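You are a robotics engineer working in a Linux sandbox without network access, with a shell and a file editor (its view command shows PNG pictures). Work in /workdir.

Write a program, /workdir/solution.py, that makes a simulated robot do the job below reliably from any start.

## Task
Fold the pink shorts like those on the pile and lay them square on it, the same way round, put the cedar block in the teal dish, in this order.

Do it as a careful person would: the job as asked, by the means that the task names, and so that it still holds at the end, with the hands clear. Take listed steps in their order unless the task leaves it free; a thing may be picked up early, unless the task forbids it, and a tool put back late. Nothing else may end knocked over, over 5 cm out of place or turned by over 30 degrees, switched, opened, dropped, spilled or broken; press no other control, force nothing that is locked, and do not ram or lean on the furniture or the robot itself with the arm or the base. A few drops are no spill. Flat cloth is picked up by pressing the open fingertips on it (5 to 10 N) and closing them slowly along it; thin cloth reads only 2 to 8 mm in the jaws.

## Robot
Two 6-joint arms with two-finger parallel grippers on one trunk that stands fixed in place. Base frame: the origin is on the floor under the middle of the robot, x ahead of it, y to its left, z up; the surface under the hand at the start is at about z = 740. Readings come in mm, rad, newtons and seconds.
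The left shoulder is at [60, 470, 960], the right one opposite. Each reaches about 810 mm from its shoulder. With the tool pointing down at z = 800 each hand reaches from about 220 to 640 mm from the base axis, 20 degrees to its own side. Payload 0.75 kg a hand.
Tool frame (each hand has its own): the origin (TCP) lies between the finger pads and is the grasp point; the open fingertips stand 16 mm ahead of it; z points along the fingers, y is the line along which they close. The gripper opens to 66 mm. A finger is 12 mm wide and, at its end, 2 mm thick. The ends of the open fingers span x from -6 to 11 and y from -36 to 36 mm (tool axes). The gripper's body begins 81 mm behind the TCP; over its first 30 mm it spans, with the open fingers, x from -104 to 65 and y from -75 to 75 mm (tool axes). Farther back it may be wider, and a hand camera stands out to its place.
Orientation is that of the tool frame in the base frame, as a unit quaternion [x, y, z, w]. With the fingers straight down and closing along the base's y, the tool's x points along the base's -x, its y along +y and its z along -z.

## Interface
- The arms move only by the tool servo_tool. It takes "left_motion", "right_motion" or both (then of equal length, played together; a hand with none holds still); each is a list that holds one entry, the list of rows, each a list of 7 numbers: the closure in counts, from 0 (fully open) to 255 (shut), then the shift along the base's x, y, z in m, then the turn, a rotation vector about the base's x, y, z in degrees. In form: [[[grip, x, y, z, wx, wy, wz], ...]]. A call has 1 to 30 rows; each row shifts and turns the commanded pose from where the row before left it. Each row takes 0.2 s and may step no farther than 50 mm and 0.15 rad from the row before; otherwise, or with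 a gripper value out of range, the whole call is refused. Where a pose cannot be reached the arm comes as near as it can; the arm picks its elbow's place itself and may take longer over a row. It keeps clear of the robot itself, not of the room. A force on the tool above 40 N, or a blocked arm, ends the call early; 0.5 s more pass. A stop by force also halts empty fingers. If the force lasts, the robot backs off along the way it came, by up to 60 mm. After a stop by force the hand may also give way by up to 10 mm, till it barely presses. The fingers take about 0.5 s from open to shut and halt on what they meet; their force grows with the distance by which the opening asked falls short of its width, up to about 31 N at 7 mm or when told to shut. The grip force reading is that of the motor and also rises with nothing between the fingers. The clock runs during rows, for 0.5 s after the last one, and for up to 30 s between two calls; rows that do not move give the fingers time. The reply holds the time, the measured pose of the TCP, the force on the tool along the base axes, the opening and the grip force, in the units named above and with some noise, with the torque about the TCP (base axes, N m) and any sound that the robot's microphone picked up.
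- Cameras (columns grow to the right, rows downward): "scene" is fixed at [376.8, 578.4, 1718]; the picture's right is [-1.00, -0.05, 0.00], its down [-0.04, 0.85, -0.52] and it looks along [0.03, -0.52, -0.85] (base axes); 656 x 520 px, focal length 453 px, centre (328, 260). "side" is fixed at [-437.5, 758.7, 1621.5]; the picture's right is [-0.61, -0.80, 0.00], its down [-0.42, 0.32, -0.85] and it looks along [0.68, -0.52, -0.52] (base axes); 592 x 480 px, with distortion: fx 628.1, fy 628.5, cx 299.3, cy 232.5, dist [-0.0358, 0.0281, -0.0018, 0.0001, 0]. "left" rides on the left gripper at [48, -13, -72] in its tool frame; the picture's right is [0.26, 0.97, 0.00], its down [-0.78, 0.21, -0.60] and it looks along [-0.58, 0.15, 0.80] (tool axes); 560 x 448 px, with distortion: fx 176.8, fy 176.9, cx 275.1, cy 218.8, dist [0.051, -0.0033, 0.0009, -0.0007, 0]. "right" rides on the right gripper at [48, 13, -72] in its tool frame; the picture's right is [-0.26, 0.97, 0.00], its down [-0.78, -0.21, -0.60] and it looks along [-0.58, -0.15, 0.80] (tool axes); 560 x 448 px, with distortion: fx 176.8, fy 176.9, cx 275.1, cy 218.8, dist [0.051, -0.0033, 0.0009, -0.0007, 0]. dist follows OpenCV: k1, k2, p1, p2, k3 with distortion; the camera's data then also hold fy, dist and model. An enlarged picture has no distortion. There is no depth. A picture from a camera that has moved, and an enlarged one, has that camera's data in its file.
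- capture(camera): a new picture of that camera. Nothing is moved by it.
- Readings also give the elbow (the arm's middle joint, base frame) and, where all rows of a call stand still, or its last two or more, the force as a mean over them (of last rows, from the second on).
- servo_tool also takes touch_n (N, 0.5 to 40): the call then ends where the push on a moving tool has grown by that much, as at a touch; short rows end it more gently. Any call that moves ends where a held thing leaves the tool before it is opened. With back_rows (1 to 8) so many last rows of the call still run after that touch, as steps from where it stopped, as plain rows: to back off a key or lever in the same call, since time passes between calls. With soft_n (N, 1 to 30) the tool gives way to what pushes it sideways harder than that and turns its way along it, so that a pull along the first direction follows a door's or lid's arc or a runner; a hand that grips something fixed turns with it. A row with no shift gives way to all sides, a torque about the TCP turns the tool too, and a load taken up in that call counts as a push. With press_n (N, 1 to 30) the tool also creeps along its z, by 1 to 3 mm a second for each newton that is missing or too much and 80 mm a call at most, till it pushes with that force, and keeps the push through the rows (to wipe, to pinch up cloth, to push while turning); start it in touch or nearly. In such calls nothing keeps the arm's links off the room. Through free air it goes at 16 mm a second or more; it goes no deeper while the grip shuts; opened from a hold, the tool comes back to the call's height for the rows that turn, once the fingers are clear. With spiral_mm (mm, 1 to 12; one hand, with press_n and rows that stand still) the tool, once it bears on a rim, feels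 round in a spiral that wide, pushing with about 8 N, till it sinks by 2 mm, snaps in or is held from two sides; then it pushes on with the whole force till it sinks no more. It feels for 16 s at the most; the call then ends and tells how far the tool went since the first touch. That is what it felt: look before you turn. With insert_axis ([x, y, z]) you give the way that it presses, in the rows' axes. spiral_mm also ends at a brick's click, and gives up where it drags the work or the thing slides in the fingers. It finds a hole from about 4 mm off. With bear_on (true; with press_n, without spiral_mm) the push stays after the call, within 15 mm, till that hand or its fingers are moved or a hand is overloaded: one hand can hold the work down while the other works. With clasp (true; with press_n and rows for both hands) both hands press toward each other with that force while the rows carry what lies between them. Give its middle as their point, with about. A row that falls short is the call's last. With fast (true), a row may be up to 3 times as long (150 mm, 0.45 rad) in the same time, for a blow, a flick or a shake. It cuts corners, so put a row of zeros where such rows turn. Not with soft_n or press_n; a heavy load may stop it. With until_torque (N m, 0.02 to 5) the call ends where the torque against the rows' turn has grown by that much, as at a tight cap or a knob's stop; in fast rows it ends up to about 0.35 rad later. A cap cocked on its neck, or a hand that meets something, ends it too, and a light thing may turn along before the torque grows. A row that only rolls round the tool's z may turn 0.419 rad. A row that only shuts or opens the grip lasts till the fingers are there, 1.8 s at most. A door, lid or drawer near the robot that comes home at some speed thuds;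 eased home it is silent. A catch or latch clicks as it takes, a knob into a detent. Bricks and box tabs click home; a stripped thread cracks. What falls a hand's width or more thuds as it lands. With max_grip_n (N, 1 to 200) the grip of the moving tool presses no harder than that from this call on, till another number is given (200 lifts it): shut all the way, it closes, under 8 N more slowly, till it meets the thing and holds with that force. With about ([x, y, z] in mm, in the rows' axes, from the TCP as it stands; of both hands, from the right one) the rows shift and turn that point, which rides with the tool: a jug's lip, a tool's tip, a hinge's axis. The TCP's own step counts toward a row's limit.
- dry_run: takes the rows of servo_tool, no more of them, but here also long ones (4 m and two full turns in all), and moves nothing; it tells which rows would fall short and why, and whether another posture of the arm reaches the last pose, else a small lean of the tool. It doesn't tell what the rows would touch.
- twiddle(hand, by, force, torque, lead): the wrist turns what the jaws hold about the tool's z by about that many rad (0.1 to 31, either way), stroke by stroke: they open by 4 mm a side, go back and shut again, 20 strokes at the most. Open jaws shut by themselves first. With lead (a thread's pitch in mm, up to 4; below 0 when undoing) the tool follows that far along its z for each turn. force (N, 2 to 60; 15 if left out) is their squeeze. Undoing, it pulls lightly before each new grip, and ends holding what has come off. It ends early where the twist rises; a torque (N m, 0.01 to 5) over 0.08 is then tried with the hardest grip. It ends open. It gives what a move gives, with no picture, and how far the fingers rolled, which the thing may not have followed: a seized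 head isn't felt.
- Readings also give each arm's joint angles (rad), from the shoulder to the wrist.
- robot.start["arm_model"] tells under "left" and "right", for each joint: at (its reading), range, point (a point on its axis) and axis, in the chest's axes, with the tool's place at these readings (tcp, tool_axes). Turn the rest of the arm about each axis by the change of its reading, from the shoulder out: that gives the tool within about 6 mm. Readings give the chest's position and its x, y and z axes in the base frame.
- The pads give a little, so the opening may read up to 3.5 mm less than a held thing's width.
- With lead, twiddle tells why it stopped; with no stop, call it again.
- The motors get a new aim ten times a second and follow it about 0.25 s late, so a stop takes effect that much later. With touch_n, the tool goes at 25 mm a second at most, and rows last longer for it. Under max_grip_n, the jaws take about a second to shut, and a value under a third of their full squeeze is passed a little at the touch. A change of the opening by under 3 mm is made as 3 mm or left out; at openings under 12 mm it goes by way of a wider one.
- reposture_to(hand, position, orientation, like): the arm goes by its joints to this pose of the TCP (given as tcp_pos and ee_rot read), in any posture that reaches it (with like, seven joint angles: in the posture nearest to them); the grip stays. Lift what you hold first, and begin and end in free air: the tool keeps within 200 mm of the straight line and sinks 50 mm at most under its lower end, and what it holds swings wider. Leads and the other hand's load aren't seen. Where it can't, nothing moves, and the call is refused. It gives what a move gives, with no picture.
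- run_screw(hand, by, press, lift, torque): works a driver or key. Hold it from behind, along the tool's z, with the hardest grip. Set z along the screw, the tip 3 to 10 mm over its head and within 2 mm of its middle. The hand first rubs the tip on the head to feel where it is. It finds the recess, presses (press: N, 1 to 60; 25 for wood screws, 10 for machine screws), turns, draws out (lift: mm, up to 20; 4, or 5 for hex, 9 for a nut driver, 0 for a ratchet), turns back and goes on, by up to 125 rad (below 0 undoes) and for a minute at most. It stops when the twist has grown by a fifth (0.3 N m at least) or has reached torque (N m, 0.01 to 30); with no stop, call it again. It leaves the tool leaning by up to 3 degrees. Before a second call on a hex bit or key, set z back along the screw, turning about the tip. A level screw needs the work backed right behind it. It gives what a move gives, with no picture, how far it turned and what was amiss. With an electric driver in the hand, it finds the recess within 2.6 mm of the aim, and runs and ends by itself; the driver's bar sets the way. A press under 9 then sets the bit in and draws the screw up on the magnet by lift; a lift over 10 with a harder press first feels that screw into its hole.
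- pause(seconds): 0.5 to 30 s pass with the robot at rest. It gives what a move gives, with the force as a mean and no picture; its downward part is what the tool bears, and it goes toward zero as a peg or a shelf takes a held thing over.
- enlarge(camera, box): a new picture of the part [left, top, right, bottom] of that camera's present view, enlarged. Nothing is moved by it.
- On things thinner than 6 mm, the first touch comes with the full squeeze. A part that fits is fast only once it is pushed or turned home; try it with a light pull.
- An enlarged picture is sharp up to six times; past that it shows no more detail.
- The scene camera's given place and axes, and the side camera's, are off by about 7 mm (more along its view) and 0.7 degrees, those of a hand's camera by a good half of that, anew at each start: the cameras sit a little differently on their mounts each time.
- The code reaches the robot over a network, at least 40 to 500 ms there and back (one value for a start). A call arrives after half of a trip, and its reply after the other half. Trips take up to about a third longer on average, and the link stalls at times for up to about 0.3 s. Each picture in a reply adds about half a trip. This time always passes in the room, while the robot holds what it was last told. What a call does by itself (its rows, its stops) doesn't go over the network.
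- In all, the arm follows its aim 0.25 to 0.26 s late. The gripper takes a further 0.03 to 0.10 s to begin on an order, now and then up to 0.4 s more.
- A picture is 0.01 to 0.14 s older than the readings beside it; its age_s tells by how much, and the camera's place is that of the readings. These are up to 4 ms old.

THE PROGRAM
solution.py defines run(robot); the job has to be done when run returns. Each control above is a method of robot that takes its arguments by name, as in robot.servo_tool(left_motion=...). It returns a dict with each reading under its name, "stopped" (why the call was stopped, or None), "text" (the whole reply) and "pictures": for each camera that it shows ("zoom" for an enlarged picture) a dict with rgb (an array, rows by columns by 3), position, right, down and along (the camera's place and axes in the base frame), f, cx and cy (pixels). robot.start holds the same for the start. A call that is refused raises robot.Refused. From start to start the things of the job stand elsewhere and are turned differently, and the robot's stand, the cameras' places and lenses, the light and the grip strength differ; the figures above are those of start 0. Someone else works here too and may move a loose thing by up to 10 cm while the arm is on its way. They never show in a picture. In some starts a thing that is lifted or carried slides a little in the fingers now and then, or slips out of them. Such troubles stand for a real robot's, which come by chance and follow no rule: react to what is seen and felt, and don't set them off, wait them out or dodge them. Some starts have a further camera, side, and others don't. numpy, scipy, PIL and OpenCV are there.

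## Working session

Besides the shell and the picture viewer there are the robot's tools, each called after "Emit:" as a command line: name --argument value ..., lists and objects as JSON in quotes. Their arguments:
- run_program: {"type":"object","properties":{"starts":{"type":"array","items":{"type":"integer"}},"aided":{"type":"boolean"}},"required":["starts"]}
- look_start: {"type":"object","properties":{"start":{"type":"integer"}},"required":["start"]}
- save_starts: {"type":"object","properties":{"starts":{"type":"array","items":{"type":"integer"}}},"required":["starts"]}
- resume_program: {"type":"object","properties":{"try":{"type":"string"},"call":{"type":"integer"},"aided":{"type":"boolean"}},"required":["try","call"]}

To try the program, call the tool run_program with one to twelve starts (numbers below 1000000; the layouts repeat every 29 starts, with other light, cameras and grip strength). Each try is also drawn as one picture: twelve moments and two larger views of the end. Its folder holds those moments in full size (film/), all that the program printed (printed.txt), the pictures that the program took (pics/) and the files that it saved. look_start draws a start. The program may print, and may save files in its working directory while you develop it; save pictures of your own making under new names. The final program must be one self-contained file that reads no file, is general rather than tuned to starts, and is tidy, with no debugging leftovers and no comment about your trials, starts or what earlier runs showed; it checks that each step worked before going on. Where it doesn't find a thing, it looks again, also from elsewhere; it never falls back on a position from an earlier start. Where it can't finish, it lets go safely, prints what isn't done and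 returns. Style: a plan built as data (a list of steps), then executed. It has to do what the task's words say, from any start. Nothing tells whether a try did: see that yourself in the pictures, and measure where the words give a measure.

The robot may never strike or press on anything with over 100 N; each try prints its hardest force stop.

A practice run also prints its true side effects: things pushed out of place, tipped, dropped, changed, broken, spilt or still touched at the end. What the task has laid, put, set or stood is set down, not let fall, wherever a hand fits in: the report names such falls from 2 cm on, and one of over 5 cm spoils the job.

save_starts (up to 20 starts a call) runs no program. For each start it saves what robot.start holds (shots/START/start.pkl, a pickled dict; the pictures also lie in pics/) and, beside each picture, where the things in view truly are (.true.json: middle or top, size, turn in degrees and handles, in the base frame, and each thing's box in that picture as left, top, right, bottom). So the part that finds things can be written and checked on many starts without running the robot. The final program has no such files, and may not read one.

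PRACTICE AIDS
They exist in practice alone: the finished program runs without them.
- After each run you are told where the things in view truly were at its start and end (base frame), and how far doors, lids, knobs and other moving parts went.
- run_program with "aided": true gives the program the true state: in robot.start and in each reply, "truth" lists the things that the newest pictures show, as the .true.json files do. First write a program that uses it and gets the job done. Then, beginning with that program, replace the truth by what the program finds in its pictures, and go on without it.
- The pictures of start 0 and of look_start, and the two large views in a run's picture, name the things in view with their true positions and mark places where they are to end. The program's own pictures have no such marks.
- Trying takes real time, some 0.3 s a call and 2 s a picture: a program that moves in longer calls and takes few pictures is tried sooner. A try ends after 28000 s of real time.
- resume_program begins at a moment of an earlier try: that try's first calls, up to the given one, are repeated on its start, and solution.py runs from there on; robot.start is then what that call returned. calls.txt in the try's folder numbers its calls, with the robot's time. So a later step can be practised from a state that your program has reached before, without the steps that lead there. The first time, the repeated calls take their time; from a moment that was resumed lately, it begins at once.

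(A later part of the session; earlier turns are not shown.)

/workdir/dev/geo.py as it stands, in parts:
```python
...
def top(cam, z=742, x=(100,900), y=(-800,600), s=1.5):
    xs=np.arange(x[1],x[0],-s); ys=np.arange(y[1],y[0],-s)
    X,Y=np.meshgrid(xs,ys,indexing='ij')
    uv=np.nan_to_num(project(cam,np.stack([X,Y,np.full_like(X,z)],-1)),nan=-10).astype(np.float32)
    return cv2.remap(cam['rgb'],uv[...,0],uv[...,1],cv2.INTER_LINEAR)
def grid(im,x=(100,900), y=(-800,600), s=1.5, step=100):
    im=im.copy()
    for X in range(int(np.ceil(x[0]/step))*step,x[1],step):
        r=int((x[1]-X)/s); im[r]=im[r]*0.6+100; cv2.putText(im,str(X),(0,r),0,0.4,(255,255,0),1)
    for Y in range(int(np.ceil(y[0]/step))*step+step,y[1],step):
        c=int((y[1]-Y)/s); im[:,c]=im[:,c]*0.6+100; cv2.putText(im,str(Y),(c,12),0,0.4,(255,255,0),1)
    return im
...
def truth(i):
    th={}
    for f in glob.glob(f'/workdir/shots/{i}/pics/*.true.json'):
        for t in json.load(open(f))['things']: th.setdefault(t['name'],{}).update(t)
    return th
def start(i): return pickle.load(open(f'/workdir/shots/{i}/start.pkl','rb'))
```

View /workdir/dev/v.png

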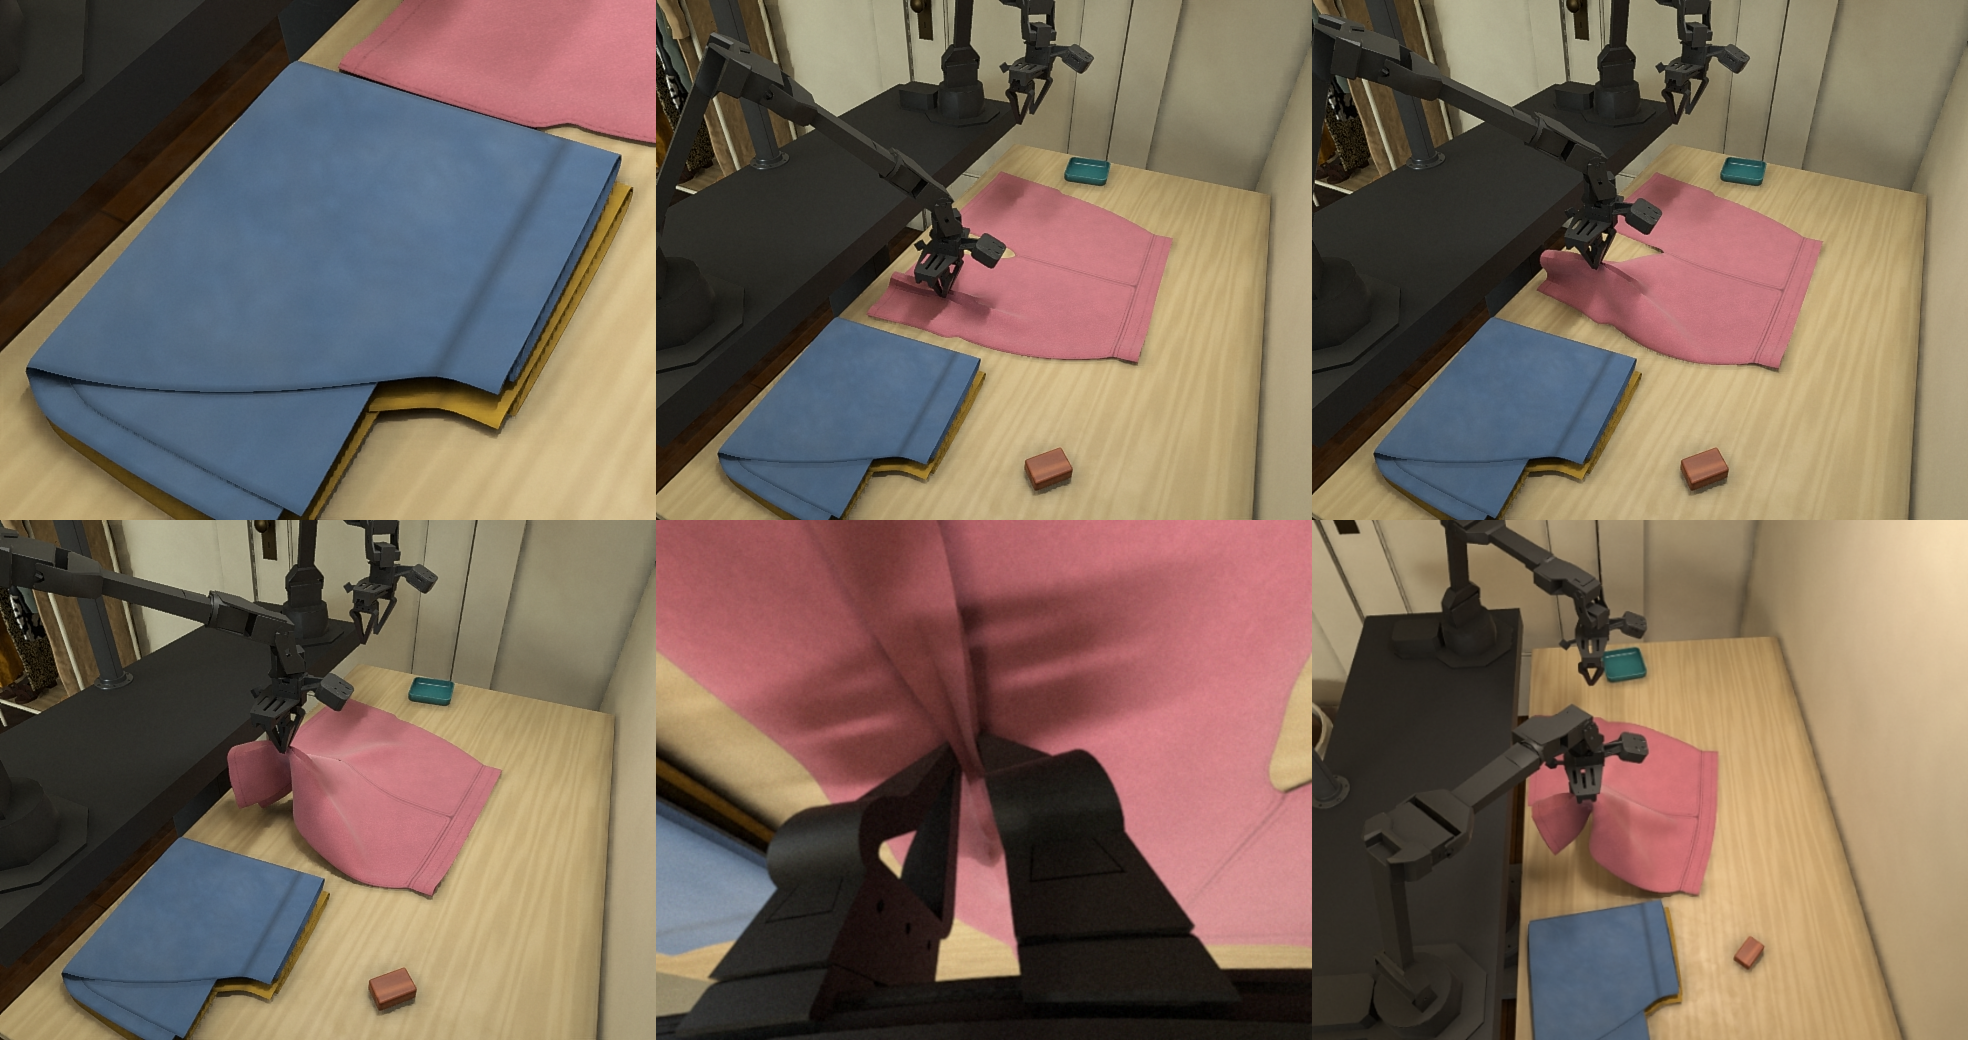

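```bash
cd /workdir/dev; sed -i 's|range(int(np.ceil(x\[0\]/step))\*step,x\[1\],step)|range(int(np.floor(x[0]/step))*step+step,x[1],step)|; s|int(np.ceil(y\[0\]/step))\*step+step|int(np.floor(y[0]/step))*step+step|' geo.py; python3 -c "
from geo import *
a=grid(top(start(7)['pictures']['scene'],s=1.25),s=1.25); b=grid(top(start(4)['pictures']['scene'],s=1.25,z=770),s=1.25)
cv2.imwrite('v.png',np.vstack([a,b])[...,::-1])"
```

```text
(no output)
```

View /workdir/dev/v.png

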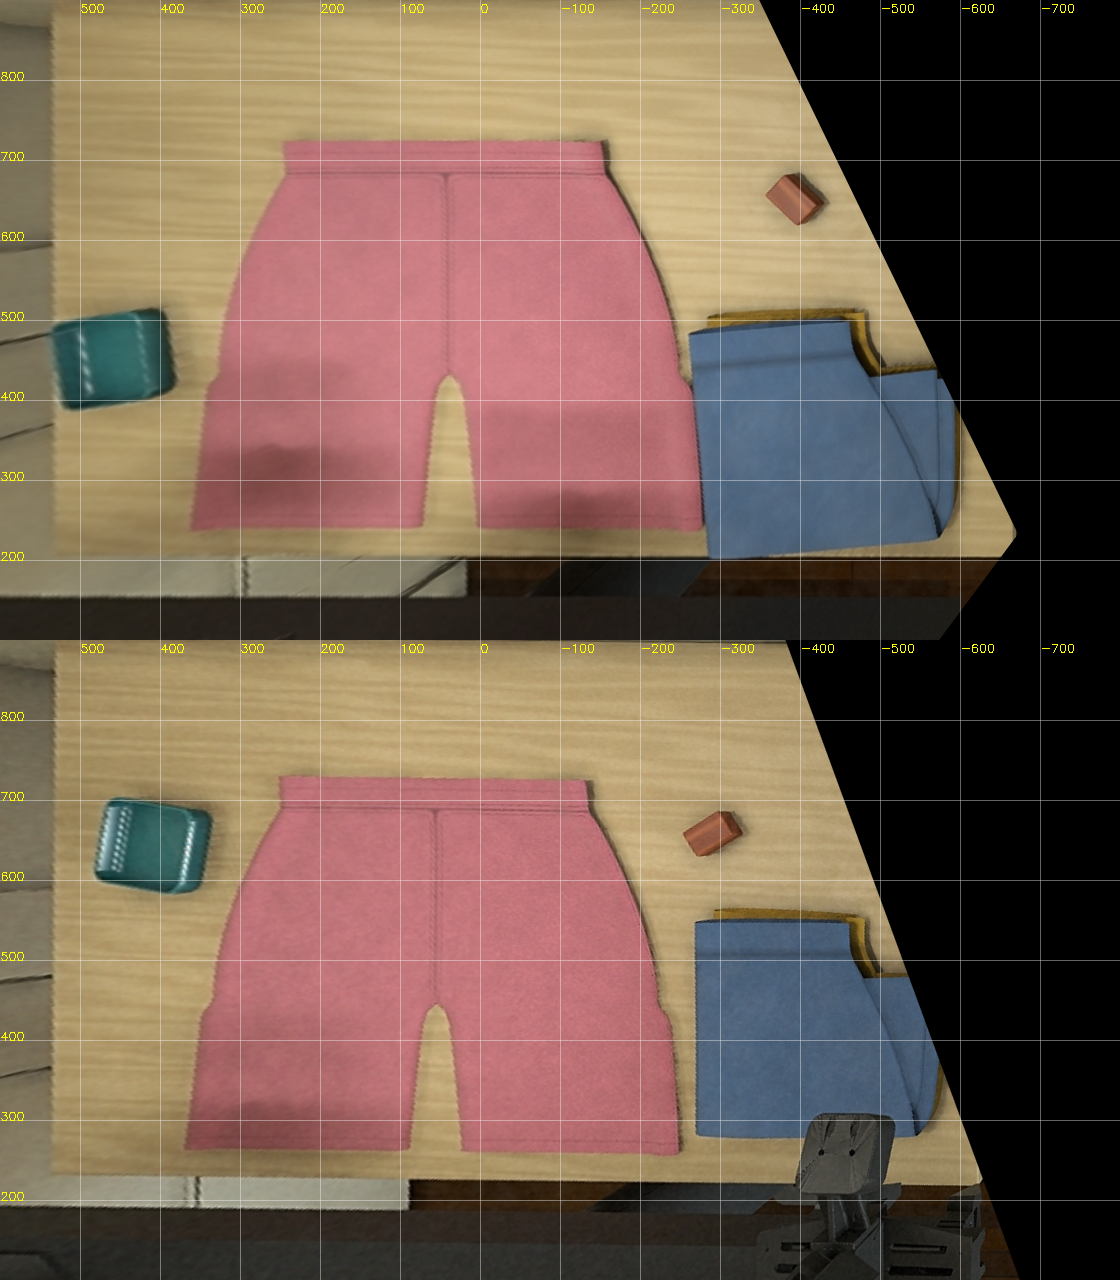

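```bash
cd /workdir; cat > dev/lib.py <<'E'
import numpy as np, time, os, sys, pickle
from scipy.spatial.transform import Rotation as Rot, Slerp
DOWN=Rot.from_quat([0,1,0,0])
SH={'left':np.array([60,470,960.]),'right':np.array([60,-470,960.])}
def att(yaw=0, lean=0, toward=0):
    """fingers down, turned by yaw about z, then leaning so that the tips point toward the azimuth"""
    a=np.radians(toward)
    return Rot.from_rotvec(np.radians(lean)*np.array([np.sin(a),-np.cos(a),0]))*Rot.from_euler('z',yaw,degrees=True)*DOWN
def margin(h,p,R):
    w=np.asarray(p,float)-199.7*R.as_matrix()[:,2]-SH[h]
    r=np.hypot(w[0],w[1]); d=np.linalg.norm(w)
    if d>=605: return 605-d-20
    al=np.arctan2(r,w[2])-np.arccos((305.8**2+d*d-300**2)/(2*305.8*d))
    return min(590-d,(1.40-al)*300)
def lean_for(h,p,yaw,toward=None,m=5):
    if toward is None:
        d=np.asarray(p)-SH[h]; toward=np.degrees(np.arctan2(d[1],d[0]))
    best=None
    for l in range(0,66,1):
        R=att(yaw,l,toward); g=margin(h,p,R)
        if g>=m: return R
        if best is None or g>best[0]: best=(g,R)
    return best[1]
class Bot:
    def __init__(s,robot):
        s.robot=robot; s.r=robot.start; s.t0=time.time(); s.n=0
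        s.cmd={h:s.pose(h) for h in SH}; s.grip={h:0 for h in SH}
        s.truth={}; s.note(s.r)
        s.start=int(os.getcwd().split('start')[-1].split('_')[0])
    def note(s,r):
        for t in r.get('truth') or []: s.truth.setdefault(t['name'],{}).update(t)
    def pose(s,h): return np.array(s.r[h+'_tcp_pos']),Rot.from_quat(s.r[h+'_ee_rot'])
    def log(s,tag,hs):
        r=s.r
        for h in hs:
            print(f"{tag} {h[0]} t={r['t']} wall={time.time()-s.t0:.0f} p={r[h+'_tcp_pos']} cmd={s.cmd[h][0].round(0).tolist()} dR={np.degrees((s.pose(h)[1]*s.cmd[h][1].inv()).magnitude()):.1f} F={r[h+'_contact_force']} w={r[h+'_grip_width']} g={r[h+'_grasp_force']}", (r['stopped'] or '')[:150], flush=True)
    def play(s,tag,paths,**kw):
        """paths: hand -> list of (p,R,grip), one per row"""
        n=max(len(v) for v in paths.values())
        paths={h:v+[v[-1]]*(n-len(v)) for h,v in paths.items()}
        for i in range(0,n,30):
            args={}
            for h,v in paths.items():
                p,R=s.cmd[h]; rows=[]
                for q,Q,g in v[i:i+30]:
                    rows.append([float(g),*((np.asarray(q)-p)/1000).tolist(),*np.degrees((Q*R.inv()).as_rotvec()).tolist()]); p,R=np.asarray(q,float),Q
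                args[h+'_motion']=[rows]; s.cmd[h]=(p,R); s.grip[h]=g
            s.r=s.robot.servo_tool(**args,**kw)
            if s.r['stopped'] or 'press_n' in kw:
                for h in paths: s.cmd[h]=s.pose(h)
            s.log(tag,paths)
            if s.r['stopped']: break
        return s.r['stopped']
    def line(s,h,way,step=40,turn=0.13):
        """way: list of (p,R,grip); None keeps"""
        p,R=s.cmd[h]; g=s.grip[h]; out=[]
        for w in way:
            q=p if w[0] is None else np.asarray(w[0],float); Q=R if len(w)<2 or w[1] is None else w[1]; k=g if len(w)<3 or w[2] is None else w[2]
            rv=(Q*R.inv()).as_rotvec()
            n=max(1,int(np.ceil(max(np.linalg.norm(q-p)/step,np.linalg.norm(rv)/turn))))
            for i in range(1,n+1): out.append((p+(q-p)*i/n,Rot.from_rotvec(rv*i/n)*R,g+(k-g)*i/n))
            p,R,g=q,Q,k
        return out
    def go(s,tag,h,*way,step=40,**kw): return s.play(tag,{h:s.line(h,way,step)},**kw)
    def snap(s,*cams):
        for c in cams or ('scene','side'):
            try: r=s.robot.capture(camera=c)
            except s.robot.Refused: continue
            s.note(r)
        t=s.truth.get('pink shorts',{})
        print('   shorts',{k:t.get(k) for k in('centre','own_corners','neck','top_z','lies_open')},flush=True)
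    def pinch(s,h,xy,R,z=742,press=7,rows=10,open_=0):
        tz=R.as_matrix()[:,2]
        tip=np.array([xy[0],xy[1],z]); p=tip-16*tz
        s.go('over',h,(p+[0,0,60],R,open_),(p+[0,0,18],R,open_))
        e=p-s.pose(h)[0]; e[2]=0
        c=s.cmd[h][0]+e
        s.play('touch',{h:[(c-[0,0,5*i],R,open_) for i in range(1,12)]},touch_n=5)
        c,Q=s.cmd[h]
        s.play('pinch',{h:[(c,Q,open_)]*2+[(c,Q,g) for g in np.linspace(open_,255,rows+1)[1:]]+[(c,Q,255)]},press_n=press)
        s.grip[h]=255
E
cat > solution.py <<'E'
import sys; sys.path.insert(0,'/workdir/dev')
from lib import *
def run(robot):
    b=Bot(robot); T=b.truth['pink shorts']; xh=T['own_corners'][0][0]; yc=T['neck'][1]
    b.play('park',{'right':b.line('right',[([200,-720,1100],att(-60))])})
    h='left'
    if b.start==4:
        xy=[xh+235,yc]; R=lean_for(h,[*xy,758],0,0)
        b.pinch(h,xy,R); b.snap('scene','left')
        for z in (880,1000,1120):
            b.go('lift',h,([xy[0]-20,yc,z],R),step=30); b.snap()
        b.go('shift',h,([xy[0]-20,-50,1100],lean_for(h,[xy[0]-20,-50,1100],0)),step=30); b.snap()
        b.go('lay',h,([xy[0]-20,0,1000],att()),([xy[0]-20,110,880],att()),step=25); b.snap()
        b.go('lay',h,([xy[0]-20,210,790],att(0,20,-90)),([xy[0]-20,250,765],att(0,30,-90)),step=25); b.snap()
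    else:
        yaw={33:0,3:90,32:0}[b.start]; x=xh+(230 if b.start!=32 else 180)
        xy=[x,yc+(245 if b.start!=32 else 265)]; R=att(yaw)
        b.pinch(h,xy,R); b.snap('scene','left')
        b.go('lift',h,([x,yc+245,830],R),([x,yc+220,930],R),step=30); b.snap()
        b.go('lift',h,([x,yc+130,1020],R),step=30); b.snap()
        b.go('lift',h,([x,yc+20,980],R),step=30); b.snap()
        p=[x,yc-80,880]; b.go('lay',h,(p,lean_for(h,p,yaw)),step=25); b.snap()
        p=[x,yc-170,775]; b.go('lay',h,(p,lean_for(h,p,yaw)),step=25); b.snap()
    p,R=b.cmd[h]
    b.go('open',h,(p,R,120),(p,R,0),(p,R,0),(p+[0,0,60],R,0),([250,500,1100],att(0),0)); b.snap()
E
```

```text
(no output)
```

Emit:
run_program --starts '[4,33,3,32]' --aided true

```text
start 4: the program ran to its end; ended at 28 s after 27 calls; force stops 0; side effects: none; picture: runs/004_start4/film.png
truly, at the start (base frame, mm): pink shorts middle [476.0, 90.0, 743.0], its own corners (two of the hem, then the upper outer ends) [[238.0, -227.0, 746.0], [238.0, 407.0, 746.0], [718.0, 289.0, 746.0], [717.0, -105.0, 750.0]], the middle of its top edge [718.0, 90.0, 743.0], 100% lying open; cedar block middle [651.0, -271.0, 751.0], turned -57.0 degrees; teal dish top [627.0, 440.0, 744.0], turned -99.0 degrees; folded blue shorts middle [407.0, -418.0, 764.0], turned -89.0 degrees; folded yellow shorts middle [414.0, -424.0, 748.0], turned -91.0 degrees
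truly, at the end (base frame, mm): pink shorts middle [476.0, 90.0, 742.0], its own corners (two of the hem, then the upper outer ends) [[238.0, -227.0, 745.0], [238.0, 408.0, 745.0], [718.0, 289.0, 746.0], [717.0, -105.0, 749.0]], the middle of its top edge [718.0, 90.0, 743.0], 100% lying open; cedar block middle [651.0, -271.0, 751.0], turned -57.0 degrees; teal dish top [627.0, 440.0, 744.0], turned -99.0 degrees
.0], 'own_corners': [[238.0, -227.0, 745.0], [238.0, 407.0, 746.0], [718.0, 289.0, 746.0], [717.0, -105.0, 750.0]], 'neck': [718.0, 90.0, 743.0], 'top_z': 757.0, 'lies_open': 1.0}
lift l t=11.8 wall=18 p=[451.2, 91.5, 859.9] cmd=[453.0, 90.0, 880.0] dR=1.8 F=[0.9, -0.3, -6.9] w=0.0 g=22.0 
   shorts {'centre': [476.0, 90.0, 742.0], 'own_corners': [[238.0, -227.0, 745.0], [238.0, 408.0, 745.0], [718.0, 289.0, 746.0], [717.0, -105.0, 749.0]], 'neck': [718.0, 90.0, 743.0], 'top_z': 757.0, 'lies_open': 1.0}
lift l t=13.7 wall=23 p=[455.5, 86.8, 997.2] cmd=[453.0, 90.0, 1000.0] dR=0.3 F=[-14.9, 15.2, -5.3] w=0.0 g=21.7 
   shorts {'centre': [476.0, 90.0, 742.0], 'own_corners': [[238.0, -227.0, 745.0], [238.0, 408.0, 745.0], [718.0, 289.0, 746.0], [717.0, -105.0, 749.0]], 'neck': [718.0, 90.0, 743.0], 'top_z': 757.0, 'lies_open': 1.0}
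lift l t=15.0 wall=26 p=[455.5, 86.7, 1012.5] cmd=[453.0, 90.0, 1120.0] dR=0.3 F=[-6.2, 5.7, 0.0] w=0.0 g=22.4 
   shorts {'centre': [476.0, 90.0, 742.0], 'own_corners': [[238.0, -227.0, 745.0], [238.0, 408.0, 745.0], [718.0, 289.0, 746.0], [717.0, -105.0, 749.0]], 'neck': [718.0, 90.0, 743.0], 'top_z': 757.0, 'lies_open': 1.0}
shift l t=17.6 wall=31 p=[455.8, -53.4, 973.0] cmd=[453.0, -50.0, 1100.0] dR=1.4 F=[13.1, -17.3, 0.1] w=0.0 g=22.0 
   shorts {'centre': [476.0, 90.0, 742.0], 'own_corners': [[238.0, -227.0, 745.0], [238.0, 408.0, 745.0], [718.0, 289.0, 746.0], [717.0, -105.0, 749.0]], 'neck': [718.0, 90.0, 743.0], 'top_z': 757.0, 'lies_open': 1.0}
lay l t=19.8 wall=36 p=[451.4, -16.1, 913.3] cmd=[453.0, 110.0, 880.0] dR=10.8 F=[-5.8, 7.5, 1.2] w=0.0 g=21.9 
   shorts {'centre': [476.0, 90.0, 742.0], 'own_corners': [[238.0, -227.0, 745.0], [238.0, 408.0, 745.0], [718.0, 289.0, 746.0], [717.0, -105.0, 749.0]], 'neck': [718.0, 90.0, 743.0], 'top_z': 757.0, 'lies_open': 1.0}
lay l t=22.7 wall=41 p=[451.5, 127.3, 793.5] cmd=[453.0, 250.0, 765.0] dR=10.2 F=[9.7, -6.1, -6.0] w=0.0 g=21.8 
   shorts {'centre': [476.0, 90.0, 742.0], 'own_corners': [[238.0, -227.0, 745.0], [238.0, 408.0, 745.0], [718.0, 289.0, 746.0], [717.0, -105.0, 749.0]], 'neck': [718.0, 90.0, 743.0], 'top_z': 757.0, 'lies_open': 1.0}
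open l t=27.3 wall=48 p=[250.3, 372.6, 1135.1] cmd=[250.0, 500.0, 1100.0] dR=11.2 F=[0.2, -1.2, -5.8] w=65.9 g=0.1 
   shorts {'centre': [476.0, 90.0, 742.0], 'own_corners': [[238.0, -227.0, 745.0], [238.0, 408.0, 745.0], [718.0, 289.0, 746.0], [717.0, -105.0, 749.0]], 'neck': [718.0, 90.0, 743.0], 'top_z': 757.0, 'lies_open': 1.0}

start 33: the program ran to its end; ended at 27 s after 24 calls; force stops 0; side effects: none; picture: runs/004_start33/film.png
truly, at the start (base frame, mm): pink shorts middle [476.0, 90.0, 743.0], its own corners (two of the hem, then the upper outer ends) [[238.0, -227.0, 746.0], [238.0, 407.0, 746.0], [718.0, 289.0, 746.0], [717.0, -105.0, 750.0]], the middle of its top edge [718.0, 90.0, 743.0], 100% lying open; cedar block middle [651.0, -271.0, 751.0], turned -57.0 degrees; teal dish top [627.0, 440.0, 744.0], turned -99.0 degrees; folded blue shorts middle [407.0, -418.0, 764.0], turned -89.0 degrees; folded yellow shorts middle [414.0, -424.0, 748.0], turned -91.0 degrees; teal dish middle [627.0, 440.0, 751.0], turned -99.0 degrees
truly, at the end (base frame, mm): pink shorts middle [476.0, 35.0, 748.0], its own corners (two of the hem, then the upper outer ends) [[253.0, -208.0, 743.0], [504.0, 125.0, 749.0], [503.0, 159.0, 763.0], [714.0, -47.0, 752.0]], the middle of its top edge [685.0, 148.0, 750.0], 57% lying open; cedar block middle [651.0, -271.0, 751.0], turned -57.0 degrees; teal dish top [627.0, 440.0, 744.0], turned -99.0 degrees
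=66.0 g=0.1 stopped in row 7 (left hand): the force on the tool changed by as much as was asked; the commanded pose now lies on the row's line, as far along as th
pinch l t=11.5 wall=51 p=[471.7, 333.2, 758.4] cmd=[472.0, 333.0, 758.0] dR=0.0 F=[-6.2, 2.0, 11.4] w=8.7 g=23.2 
   shorts {'centre': [477.0, 105.0, 743.0], 'own_corners': [[244.0, -212.0, 746.0], [253.0, 419.0, 742.0], [719.0, 301.0, 743.0], [709.0, -93.0, 751.0]], 'neck': [715.0, 103.0, 742.0], 'top_z': 760.0, 'lies_open': 0.98}
lift l t=13.7 wall=70 p=[464.9, 315.5, 911.0] cmd=[468.0, 310.0, 930.0] dR=2.4 F=[1.9, -0.2, -8.2] w=8.3 g=21.9 
   shorts {'centre': [475.0, 121.0, 762.0], 'own_corners': [[247.0, -203.0, 746.0], [366.0, 425.0, 741.0], [652.0, 337.0, 743.0], [715.0, -50.0, 752.0]], 'neck': [697.0, 147.0, 743.0], 'top_z': 910.0, 'lies_open': 0.87}
lift l t=15.5 wall=84 p=[467.8, 221.0, 1010.2] cmd=[468.0, 220.0, 1020.0] dR=1.0 F=[-13.2, 8.0, -6.6] w=8.1 g=21.6 
   shorts {'centre': [480.0, 98.0, 792.0], 'own_corners': [[247.0, -203.0, 745.0], [515.0, 224.0, 805.0], [519.0, 257.0, 774.0], [714.0, -44.0, 752.0]], 'neck': [681.0, 150.0, 744.0], 'top_z': 1009.0, 'lies_open': 0.67}
lift l t=17.1 wall=96 p=[464.8, 112.6, 971.2] cmd=[468.0, 110.0, 980.0] dR=1.1 F=[-16.4, 14.4, -6.5] w=8.1 g=21.8 
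   shorts {'centre': [479.0, 73.0, 775.0], 'own_corners': [[247.0, -203.0, 745.0], [513.0, 170.0, 772.0], [508.0, 215.0, 752.0], [714.0, -44.0, 752.0]], 'neck': [684.0, 151.0, 742.0], 'top_z': 969.0, 'lies_open': 0.62}
lay l t=19.1 wall=112 p=[468.2, 15.2, 870.4] cmd=[468.0, 10.0, 880.0] dR=1.5 F=[-14.6, 16.5, -0.9] w=8.3 g=22.1 
   shorts {'centre': [477.0, 55.0, 755.0], 'own_corners': [[247.0, -203.0, 745.0], [513.0, 149.0, 745.0], [508.0, 208.0, 748.0], [714.0, -44.0, 752.0]], 'neck': [685.0, 151.0, 744.0], 'top_z': 867.0, 'lies_open': 0.61}
lay l t=21.2 wall=130 p=[471.8, -70.0, 767.6] cmd=[468.0, -80.0, 775.0] dR=1.1 F=[-12.1, 18.1, 8.1] w=8.3 g=21.3 
   shorts {'centre': [477.0, 31.0, 749.0], 'own_corners': [[248.0, -206.0, 742.0], [504.0, 123.0, 749.0], [504.0, 154.0, 767.0], [716.0, -47.0, 752.0]], 'neck': [684.0, 147.0, 753.0], 'top_z': 777.0, 'lies_open': 0.57}
open l t=26.8 wall=154 p=[249.6, 498.5, 1092.9] cmd=[250.0, 500.0, 1100.0] dR=1.4 F=[0.7, -0.5, -5.6] w=66.0 g=0.1 
   shorts {'centre': [476.0, 35.0, 748.0], 'own_corners': [[253.0, -208.0, 743.0], [504.0, 125.0, 749.0], [503.0, 159.0, 763.0], [714.0, -47.0, 752.0]], 'neck': [685.0, 148.0, 750.0], 'top_z': 776.0, 'lies_open': 0.57}

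start 3: the program ran to its end; ended at 48 s after 24 calls; force stops 0; side effects: none; picture: runs/004_start3/film.png
truly, at the start (base frame, mm): pink shorts middle [426.0, 90.0, 743.0], its own corners (two of the hem, then the upper outer ends) [[188.0, -227.0, 746.0], [188.0, 407.0, 746.0], [668.0, 289.0, 746.0], [667.0, -105.0, 750.0]], the middle of its top edge [668.0, 90.0, 743.0], 100% lying open; cedar block middle [638.0, -433.0, 751.0], turned -116.0 degrees; teal dish top [612.0, 424.0, 744.0], turned -82.0 degrees; folded blue shorts middle [359.0, -423.0, 764.0], turned -89.0 degrees; folded yellow shorts middle [365.0, -428.0, 748.0], turned -92.0 degrees; teal dish middle [612.0, 424.0, 751.0], turned -82.0 degrees
truly, at the end (base frame, mm): pink shorts middle [429.0, 17.0, 753.0], its own corners (two of the hem, then the upper outer ends) [[200.0, -219.0, 742.0], [351.0, 110.0, 752.0], [544.0, 74.0, 757.0], [660.0, -40.0, 750.0]], the middle of its top edge [581.0, 135.0, 744.0], 54% lying open; cedar block middle [638.0, -433.0, 751.0], turned -116.0 degrees; teal dish top [612.0, 424.0, 744.0], turned -82.0 degrees
1.9] w=66.0 g=0.0 stopped in row 7 (left hand): the force on the tool changed by as much as was asked; the commanded pose now lies on the row's line, as far along as th
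pinch l t=19.4 wall=98 p=[421.5, 331.9, 758.5] cmd=[422.0, 332.0, 758.0] dR=0.0 F=[-4.7, 1.5, 11.5] w=8.7 g=16.8 
   shorts {'centre': [430.0, 92.0, 743.0], 'own_corners': [[189.0, -227.0, 744.0], [229.0, 425.0, 745.0], [661.0, 292.0, 745.0], [667.0, -103.0, 749.0]], 'neck': [665.0, 93.0, 743.0], 'top_z': 761.0, 'lies_open': 1.0}
lift l t=22.8 wall=129 p=[413.4, 312.3, 914.1] cmd=[418.0, 310.0, 930.0] dR=2.2 F=[1.5, -0.7, -7.5] w=8.5 g=15.4 
   shorts {'centre': [426.0, 115.0, 764.0], 'own_corners': [[200.0, -219.0, 744.0], [351.0, 452.0, 756.0], [603.0, 339.0, 756.0], [663.0, -49.0, 750.0]], 'neck': [634.0, 146.0, 743.0], 'top_z': 911.0, 'lies_open': 0.85}
lift l t=25.8 wall=147 p=[415.7, 222.7, 1011.5] cmd=[418.0, 220.0, 1020.0] dR=1.0 F=[-9.5, 7.0, -5.7] w=8.5 g=15.5 
   shorts {'centre': [429.0, 90.0, 795.0], 'own_corners': [[200.0, -219.0, 743.0], [344.0, 238.0, 791.0], [515.0, 311.0, 807.0], [660.0, -40.0, 750.0]], 'neck': [608.0, 150.0, 745.0], 'top_z': 1008.0, 'lies_open': 0.66}
lift l t=28.6 wall=164 p=[415.3, 114.2, 972.3] cmd=[418.0, 110.0, 980.0] dR=1.1 F=[-10.6, 11.8, -4.8] w=8.5 g=15.6 
   shorts {'centre': [430.0, 63.0, 778.0], 'own_corners': [[200.0, -219.0, 743.0], [355.0, 176.0, 759.0], [537.0, 269.0, 846.0], [660.0, -40.0, 750.0]], 'neck': [607.0, 149.0, 744.0], 'top_z': 968.0, 'lies_open': 0.62}
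lay l t=31.8 wall=180 p=[413.9, 15.5, 869.9] cmd=[418.0, 10.0, 880.0] dR=1.6 F=[-11.7, 14.9, 0.1] w=8.5 g=16.1 
   shorts {'centre': [428.0, 44.0, 757.0], 'own_corners': [[200.0, -219.0, 743.0], [355.0, 173.0, 745.0], [544.0, 89.0, 754.0], [660.0, -40.0, 750.0]], 'neck': [594.0, 144.0, 744.0], 'top_z': 868.0, 'lies_open': 0.6}
lay l t=35.0 wall=203 p=[417.5, -70.8, 764.5] cmd=[418.0, -80.0, 775.0] dR=1.6 F=[-8.2, 14.4, 4.1] w=8.5 g=15.8 
   shorts {'centre': [429.0, 14.0, 754.0], 'own_corners': [[200.0, -219.0, 742.0], [352.0, 107.0, 755.0], [544.0, 73.0, 757.0], [660.0, -40.0, 750.0]], 'neck': [581.0, 135.0, 745.0], 'top_z': 808.0, 'lies_open': 0.54}
open l t=46.3 wall=257 p=[247.9, 498.6, 1091.7] cmd=[250.0, 500.0, 1100.0] dR=1.5 F=[1.5, -0.1, -4.8] w=66.0 g=0.0 
   shorts {'centre': [429.0, 17.0, 753.0], 'own_corners': [[200.0, -219.0, 742.0], [351.0, 110.0, 752.0], [544.0, 74.0, 757.0], [660.0, -40.0, 750.0]], 'neck': [581.0, 135.0, 744.0], 'top_z': 804.0, 'lies_open': 0.54}

start 32: the program ran to its end; ended at 34 s after 24 calls; force stops 0; side effects: none; picture: runs/004_start32/film.png
truly, at the start (base frame, mm): pink shorts middle [426.0, 90.0, 743.0], its own corners (two of the hem, then the upper outer ends) [[188.0, -227.0, 746.0], [188.0, 407.0, 746.0], [668.0, 289.0, 746.0], [667.0, -105.0, 750.0]], the middle of its top edge [668.0, 90.0, 743.0], 100% lying open; cedar block middle [638.0, -433.0, 751.0], turned -116.0 degrees; teal dish top [612.0, 424.0, 744.0], turned -82.0 degrees; folded blue shorts middle [359.0, -423.0, 764.0], turned -89.0 degrees; folded yellow shorts middle [365.0, -428.0, 748.0], turned -92.0 degrees; teal dish middle [612.0, 424.0, 751.0], turned -82.0 degrees
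truly, at the end (base frame, mm): pink shorts middle [401.0, 18.0, 751.0], its own corners (two of the hem, then the upper outer ends) [[200.0, -223.0, 743.0], [256.0, 44.0, 763.0], [415.0, 208.0, 777.0], [658.0, -40.0, 750.0]], the middle of its top edge [592.0, 142.0, 742.0], 55% lying open; cedar block middle [638.0, -433.0, 751.0], turned -116.0 degrees; teal dish top [612.0, 424.0, 744.0], turned -82.0 degrees
7] w=66.0 g=0.1 stopped in row 7 (left hand): the force on the tool changed by as much as was asked; the commanded pose now lies on the row's line, as far along as th
pinch l t=18.5 wall=93 p=[368.6, 355.3, 758.3] cmd=[369.0, 355.0, 758.0] dR=0.0 F=[-0.2, 0.1, 10.0] w=7.0 g=18.3 
   shorts {'centre': [424.0, 105.0, 743.0], 'own_corners': [[192.0, -214.0, 745.0], [212.0, 425.0, 742.0], [666.0, 301.0, 744.0], [657.0, -93.0, 749.0]], 'neck': [662.0, 102.0, 743.0], 'top_z': 767.0, 'lies_open': 0.98}
lift l t=20.6 wall=113 p=[360.9, 314.8, 917.1] cmd=[368.0, 310.0, 930.0] dR=2.4 F=[2.6, 0.0, -8.2] w=5.9 g=14.6 
   shorts {'centre': [418.0, 114.0, 766.0], 'own_corners': [[193.0, -214.0, 743.0], [364.0, 387.0, 776.0], [616.0, 336.0, 752.0], [660.0, -54.0, 749.0]], 'neck': [638.0, 141.0, 743.0], 'top_z': 920.0, 'lies_open': 0.85}
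lift l t=22.4 wall=127 p=[365.2, 224.0, 1009.9] cmd=[368.0, 220.0, 1020.0] dR=1.1 F=[-7.0, 5.9, -4.8] w=4.0 g=32.4 
   shorts {'centre': [410.0, 90.0, 795.0], 'own_corners': [[195.0, -214.0, 743.0], [390.0, 271.0, 865.0], [485.0, 308.0, 750.0], [657.0, -40.0, 750.0]], 'neck': [605.0, 149.0, 742.0], 'top_z': 1013.0, 'lies_open': 0.66}
lift l t=23.9 wall=140 p=[363.8, 114.3, 970.3] cmd=[368.0, 110.0, 980.0] dR=1.2 F=[-8.7, 10.2, -3.8] w=4.0 g=33.4 
   shorts {'centre': [407.0, 59.0, 777.0], 'own_corners': [[195.0, -215.0, 742.0], [360.0, 183.0, 828.0], [470.0, 293.0, 759.0], [657.0, -40.0, 750.0]], 'neck': [605.0, 149.0, 742.0], 'top_z': 974.0, 'lies_open': 0.63}
lay l t=25.9 wall=154 p=[365.3, 14.8, 869.8] cmd=[368.0, 10.0, 880.0] dR=1.2 F=[-9.2, 15.2, -1.2] w=4.0 g=32.6 
   shorts {'centre': [406.0, 43.0, 758.0], 'own_corners': [[195.0, -215.0, 742.0], [301.0, 113.0, 755.0], [463.0, 273.0, 781.0], [657.0, -41.0, 750.0]], 'neck': [604.0, 148.0, 742.0], 'top_z': 873.0, 'lies_open': 0.61}
lay l t=27.8 wall=171 p=[370.8, -72.6, 769.7] cmd=[368.0, -80.0, 775.0] dR=1.4 F=[-8.4, 15.8, 8.3] w=4.4 g=33.5 
   shorts {'centre': [403.0, 14.0, 752.0], 'own_corners': [[200.0, -223.0, 742.0], [267.0, 43.0, 768.0], [424.0, 195.0, 799.0], [658.0, -40.0, 749.0]], 'neck': [592.0, 142.0, 743.0], 'top_z': 804.0, 'lies_open': 0.55}
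open l t=33.4 wall=195 p=[251.7, 499.3, 1091.9] cmd=[250.0, 500.0, 1100.0] dR=1.6 F=[1.0, -0.1, -5.8] w=66.0 g=0.0 
   shorts {'centre': [401.0, 18.0, 751.0], 'own_corners': [[200.0, -223.0, 743.0], [256.0, 44.0, 763.0], [415.0, 208.0, 777.0], [658.0, -40.0, 750.0]], 'neck': [592.0, 142.0, 742.0], 'top_z': 789.0, 'lies_open': 0.55}
```

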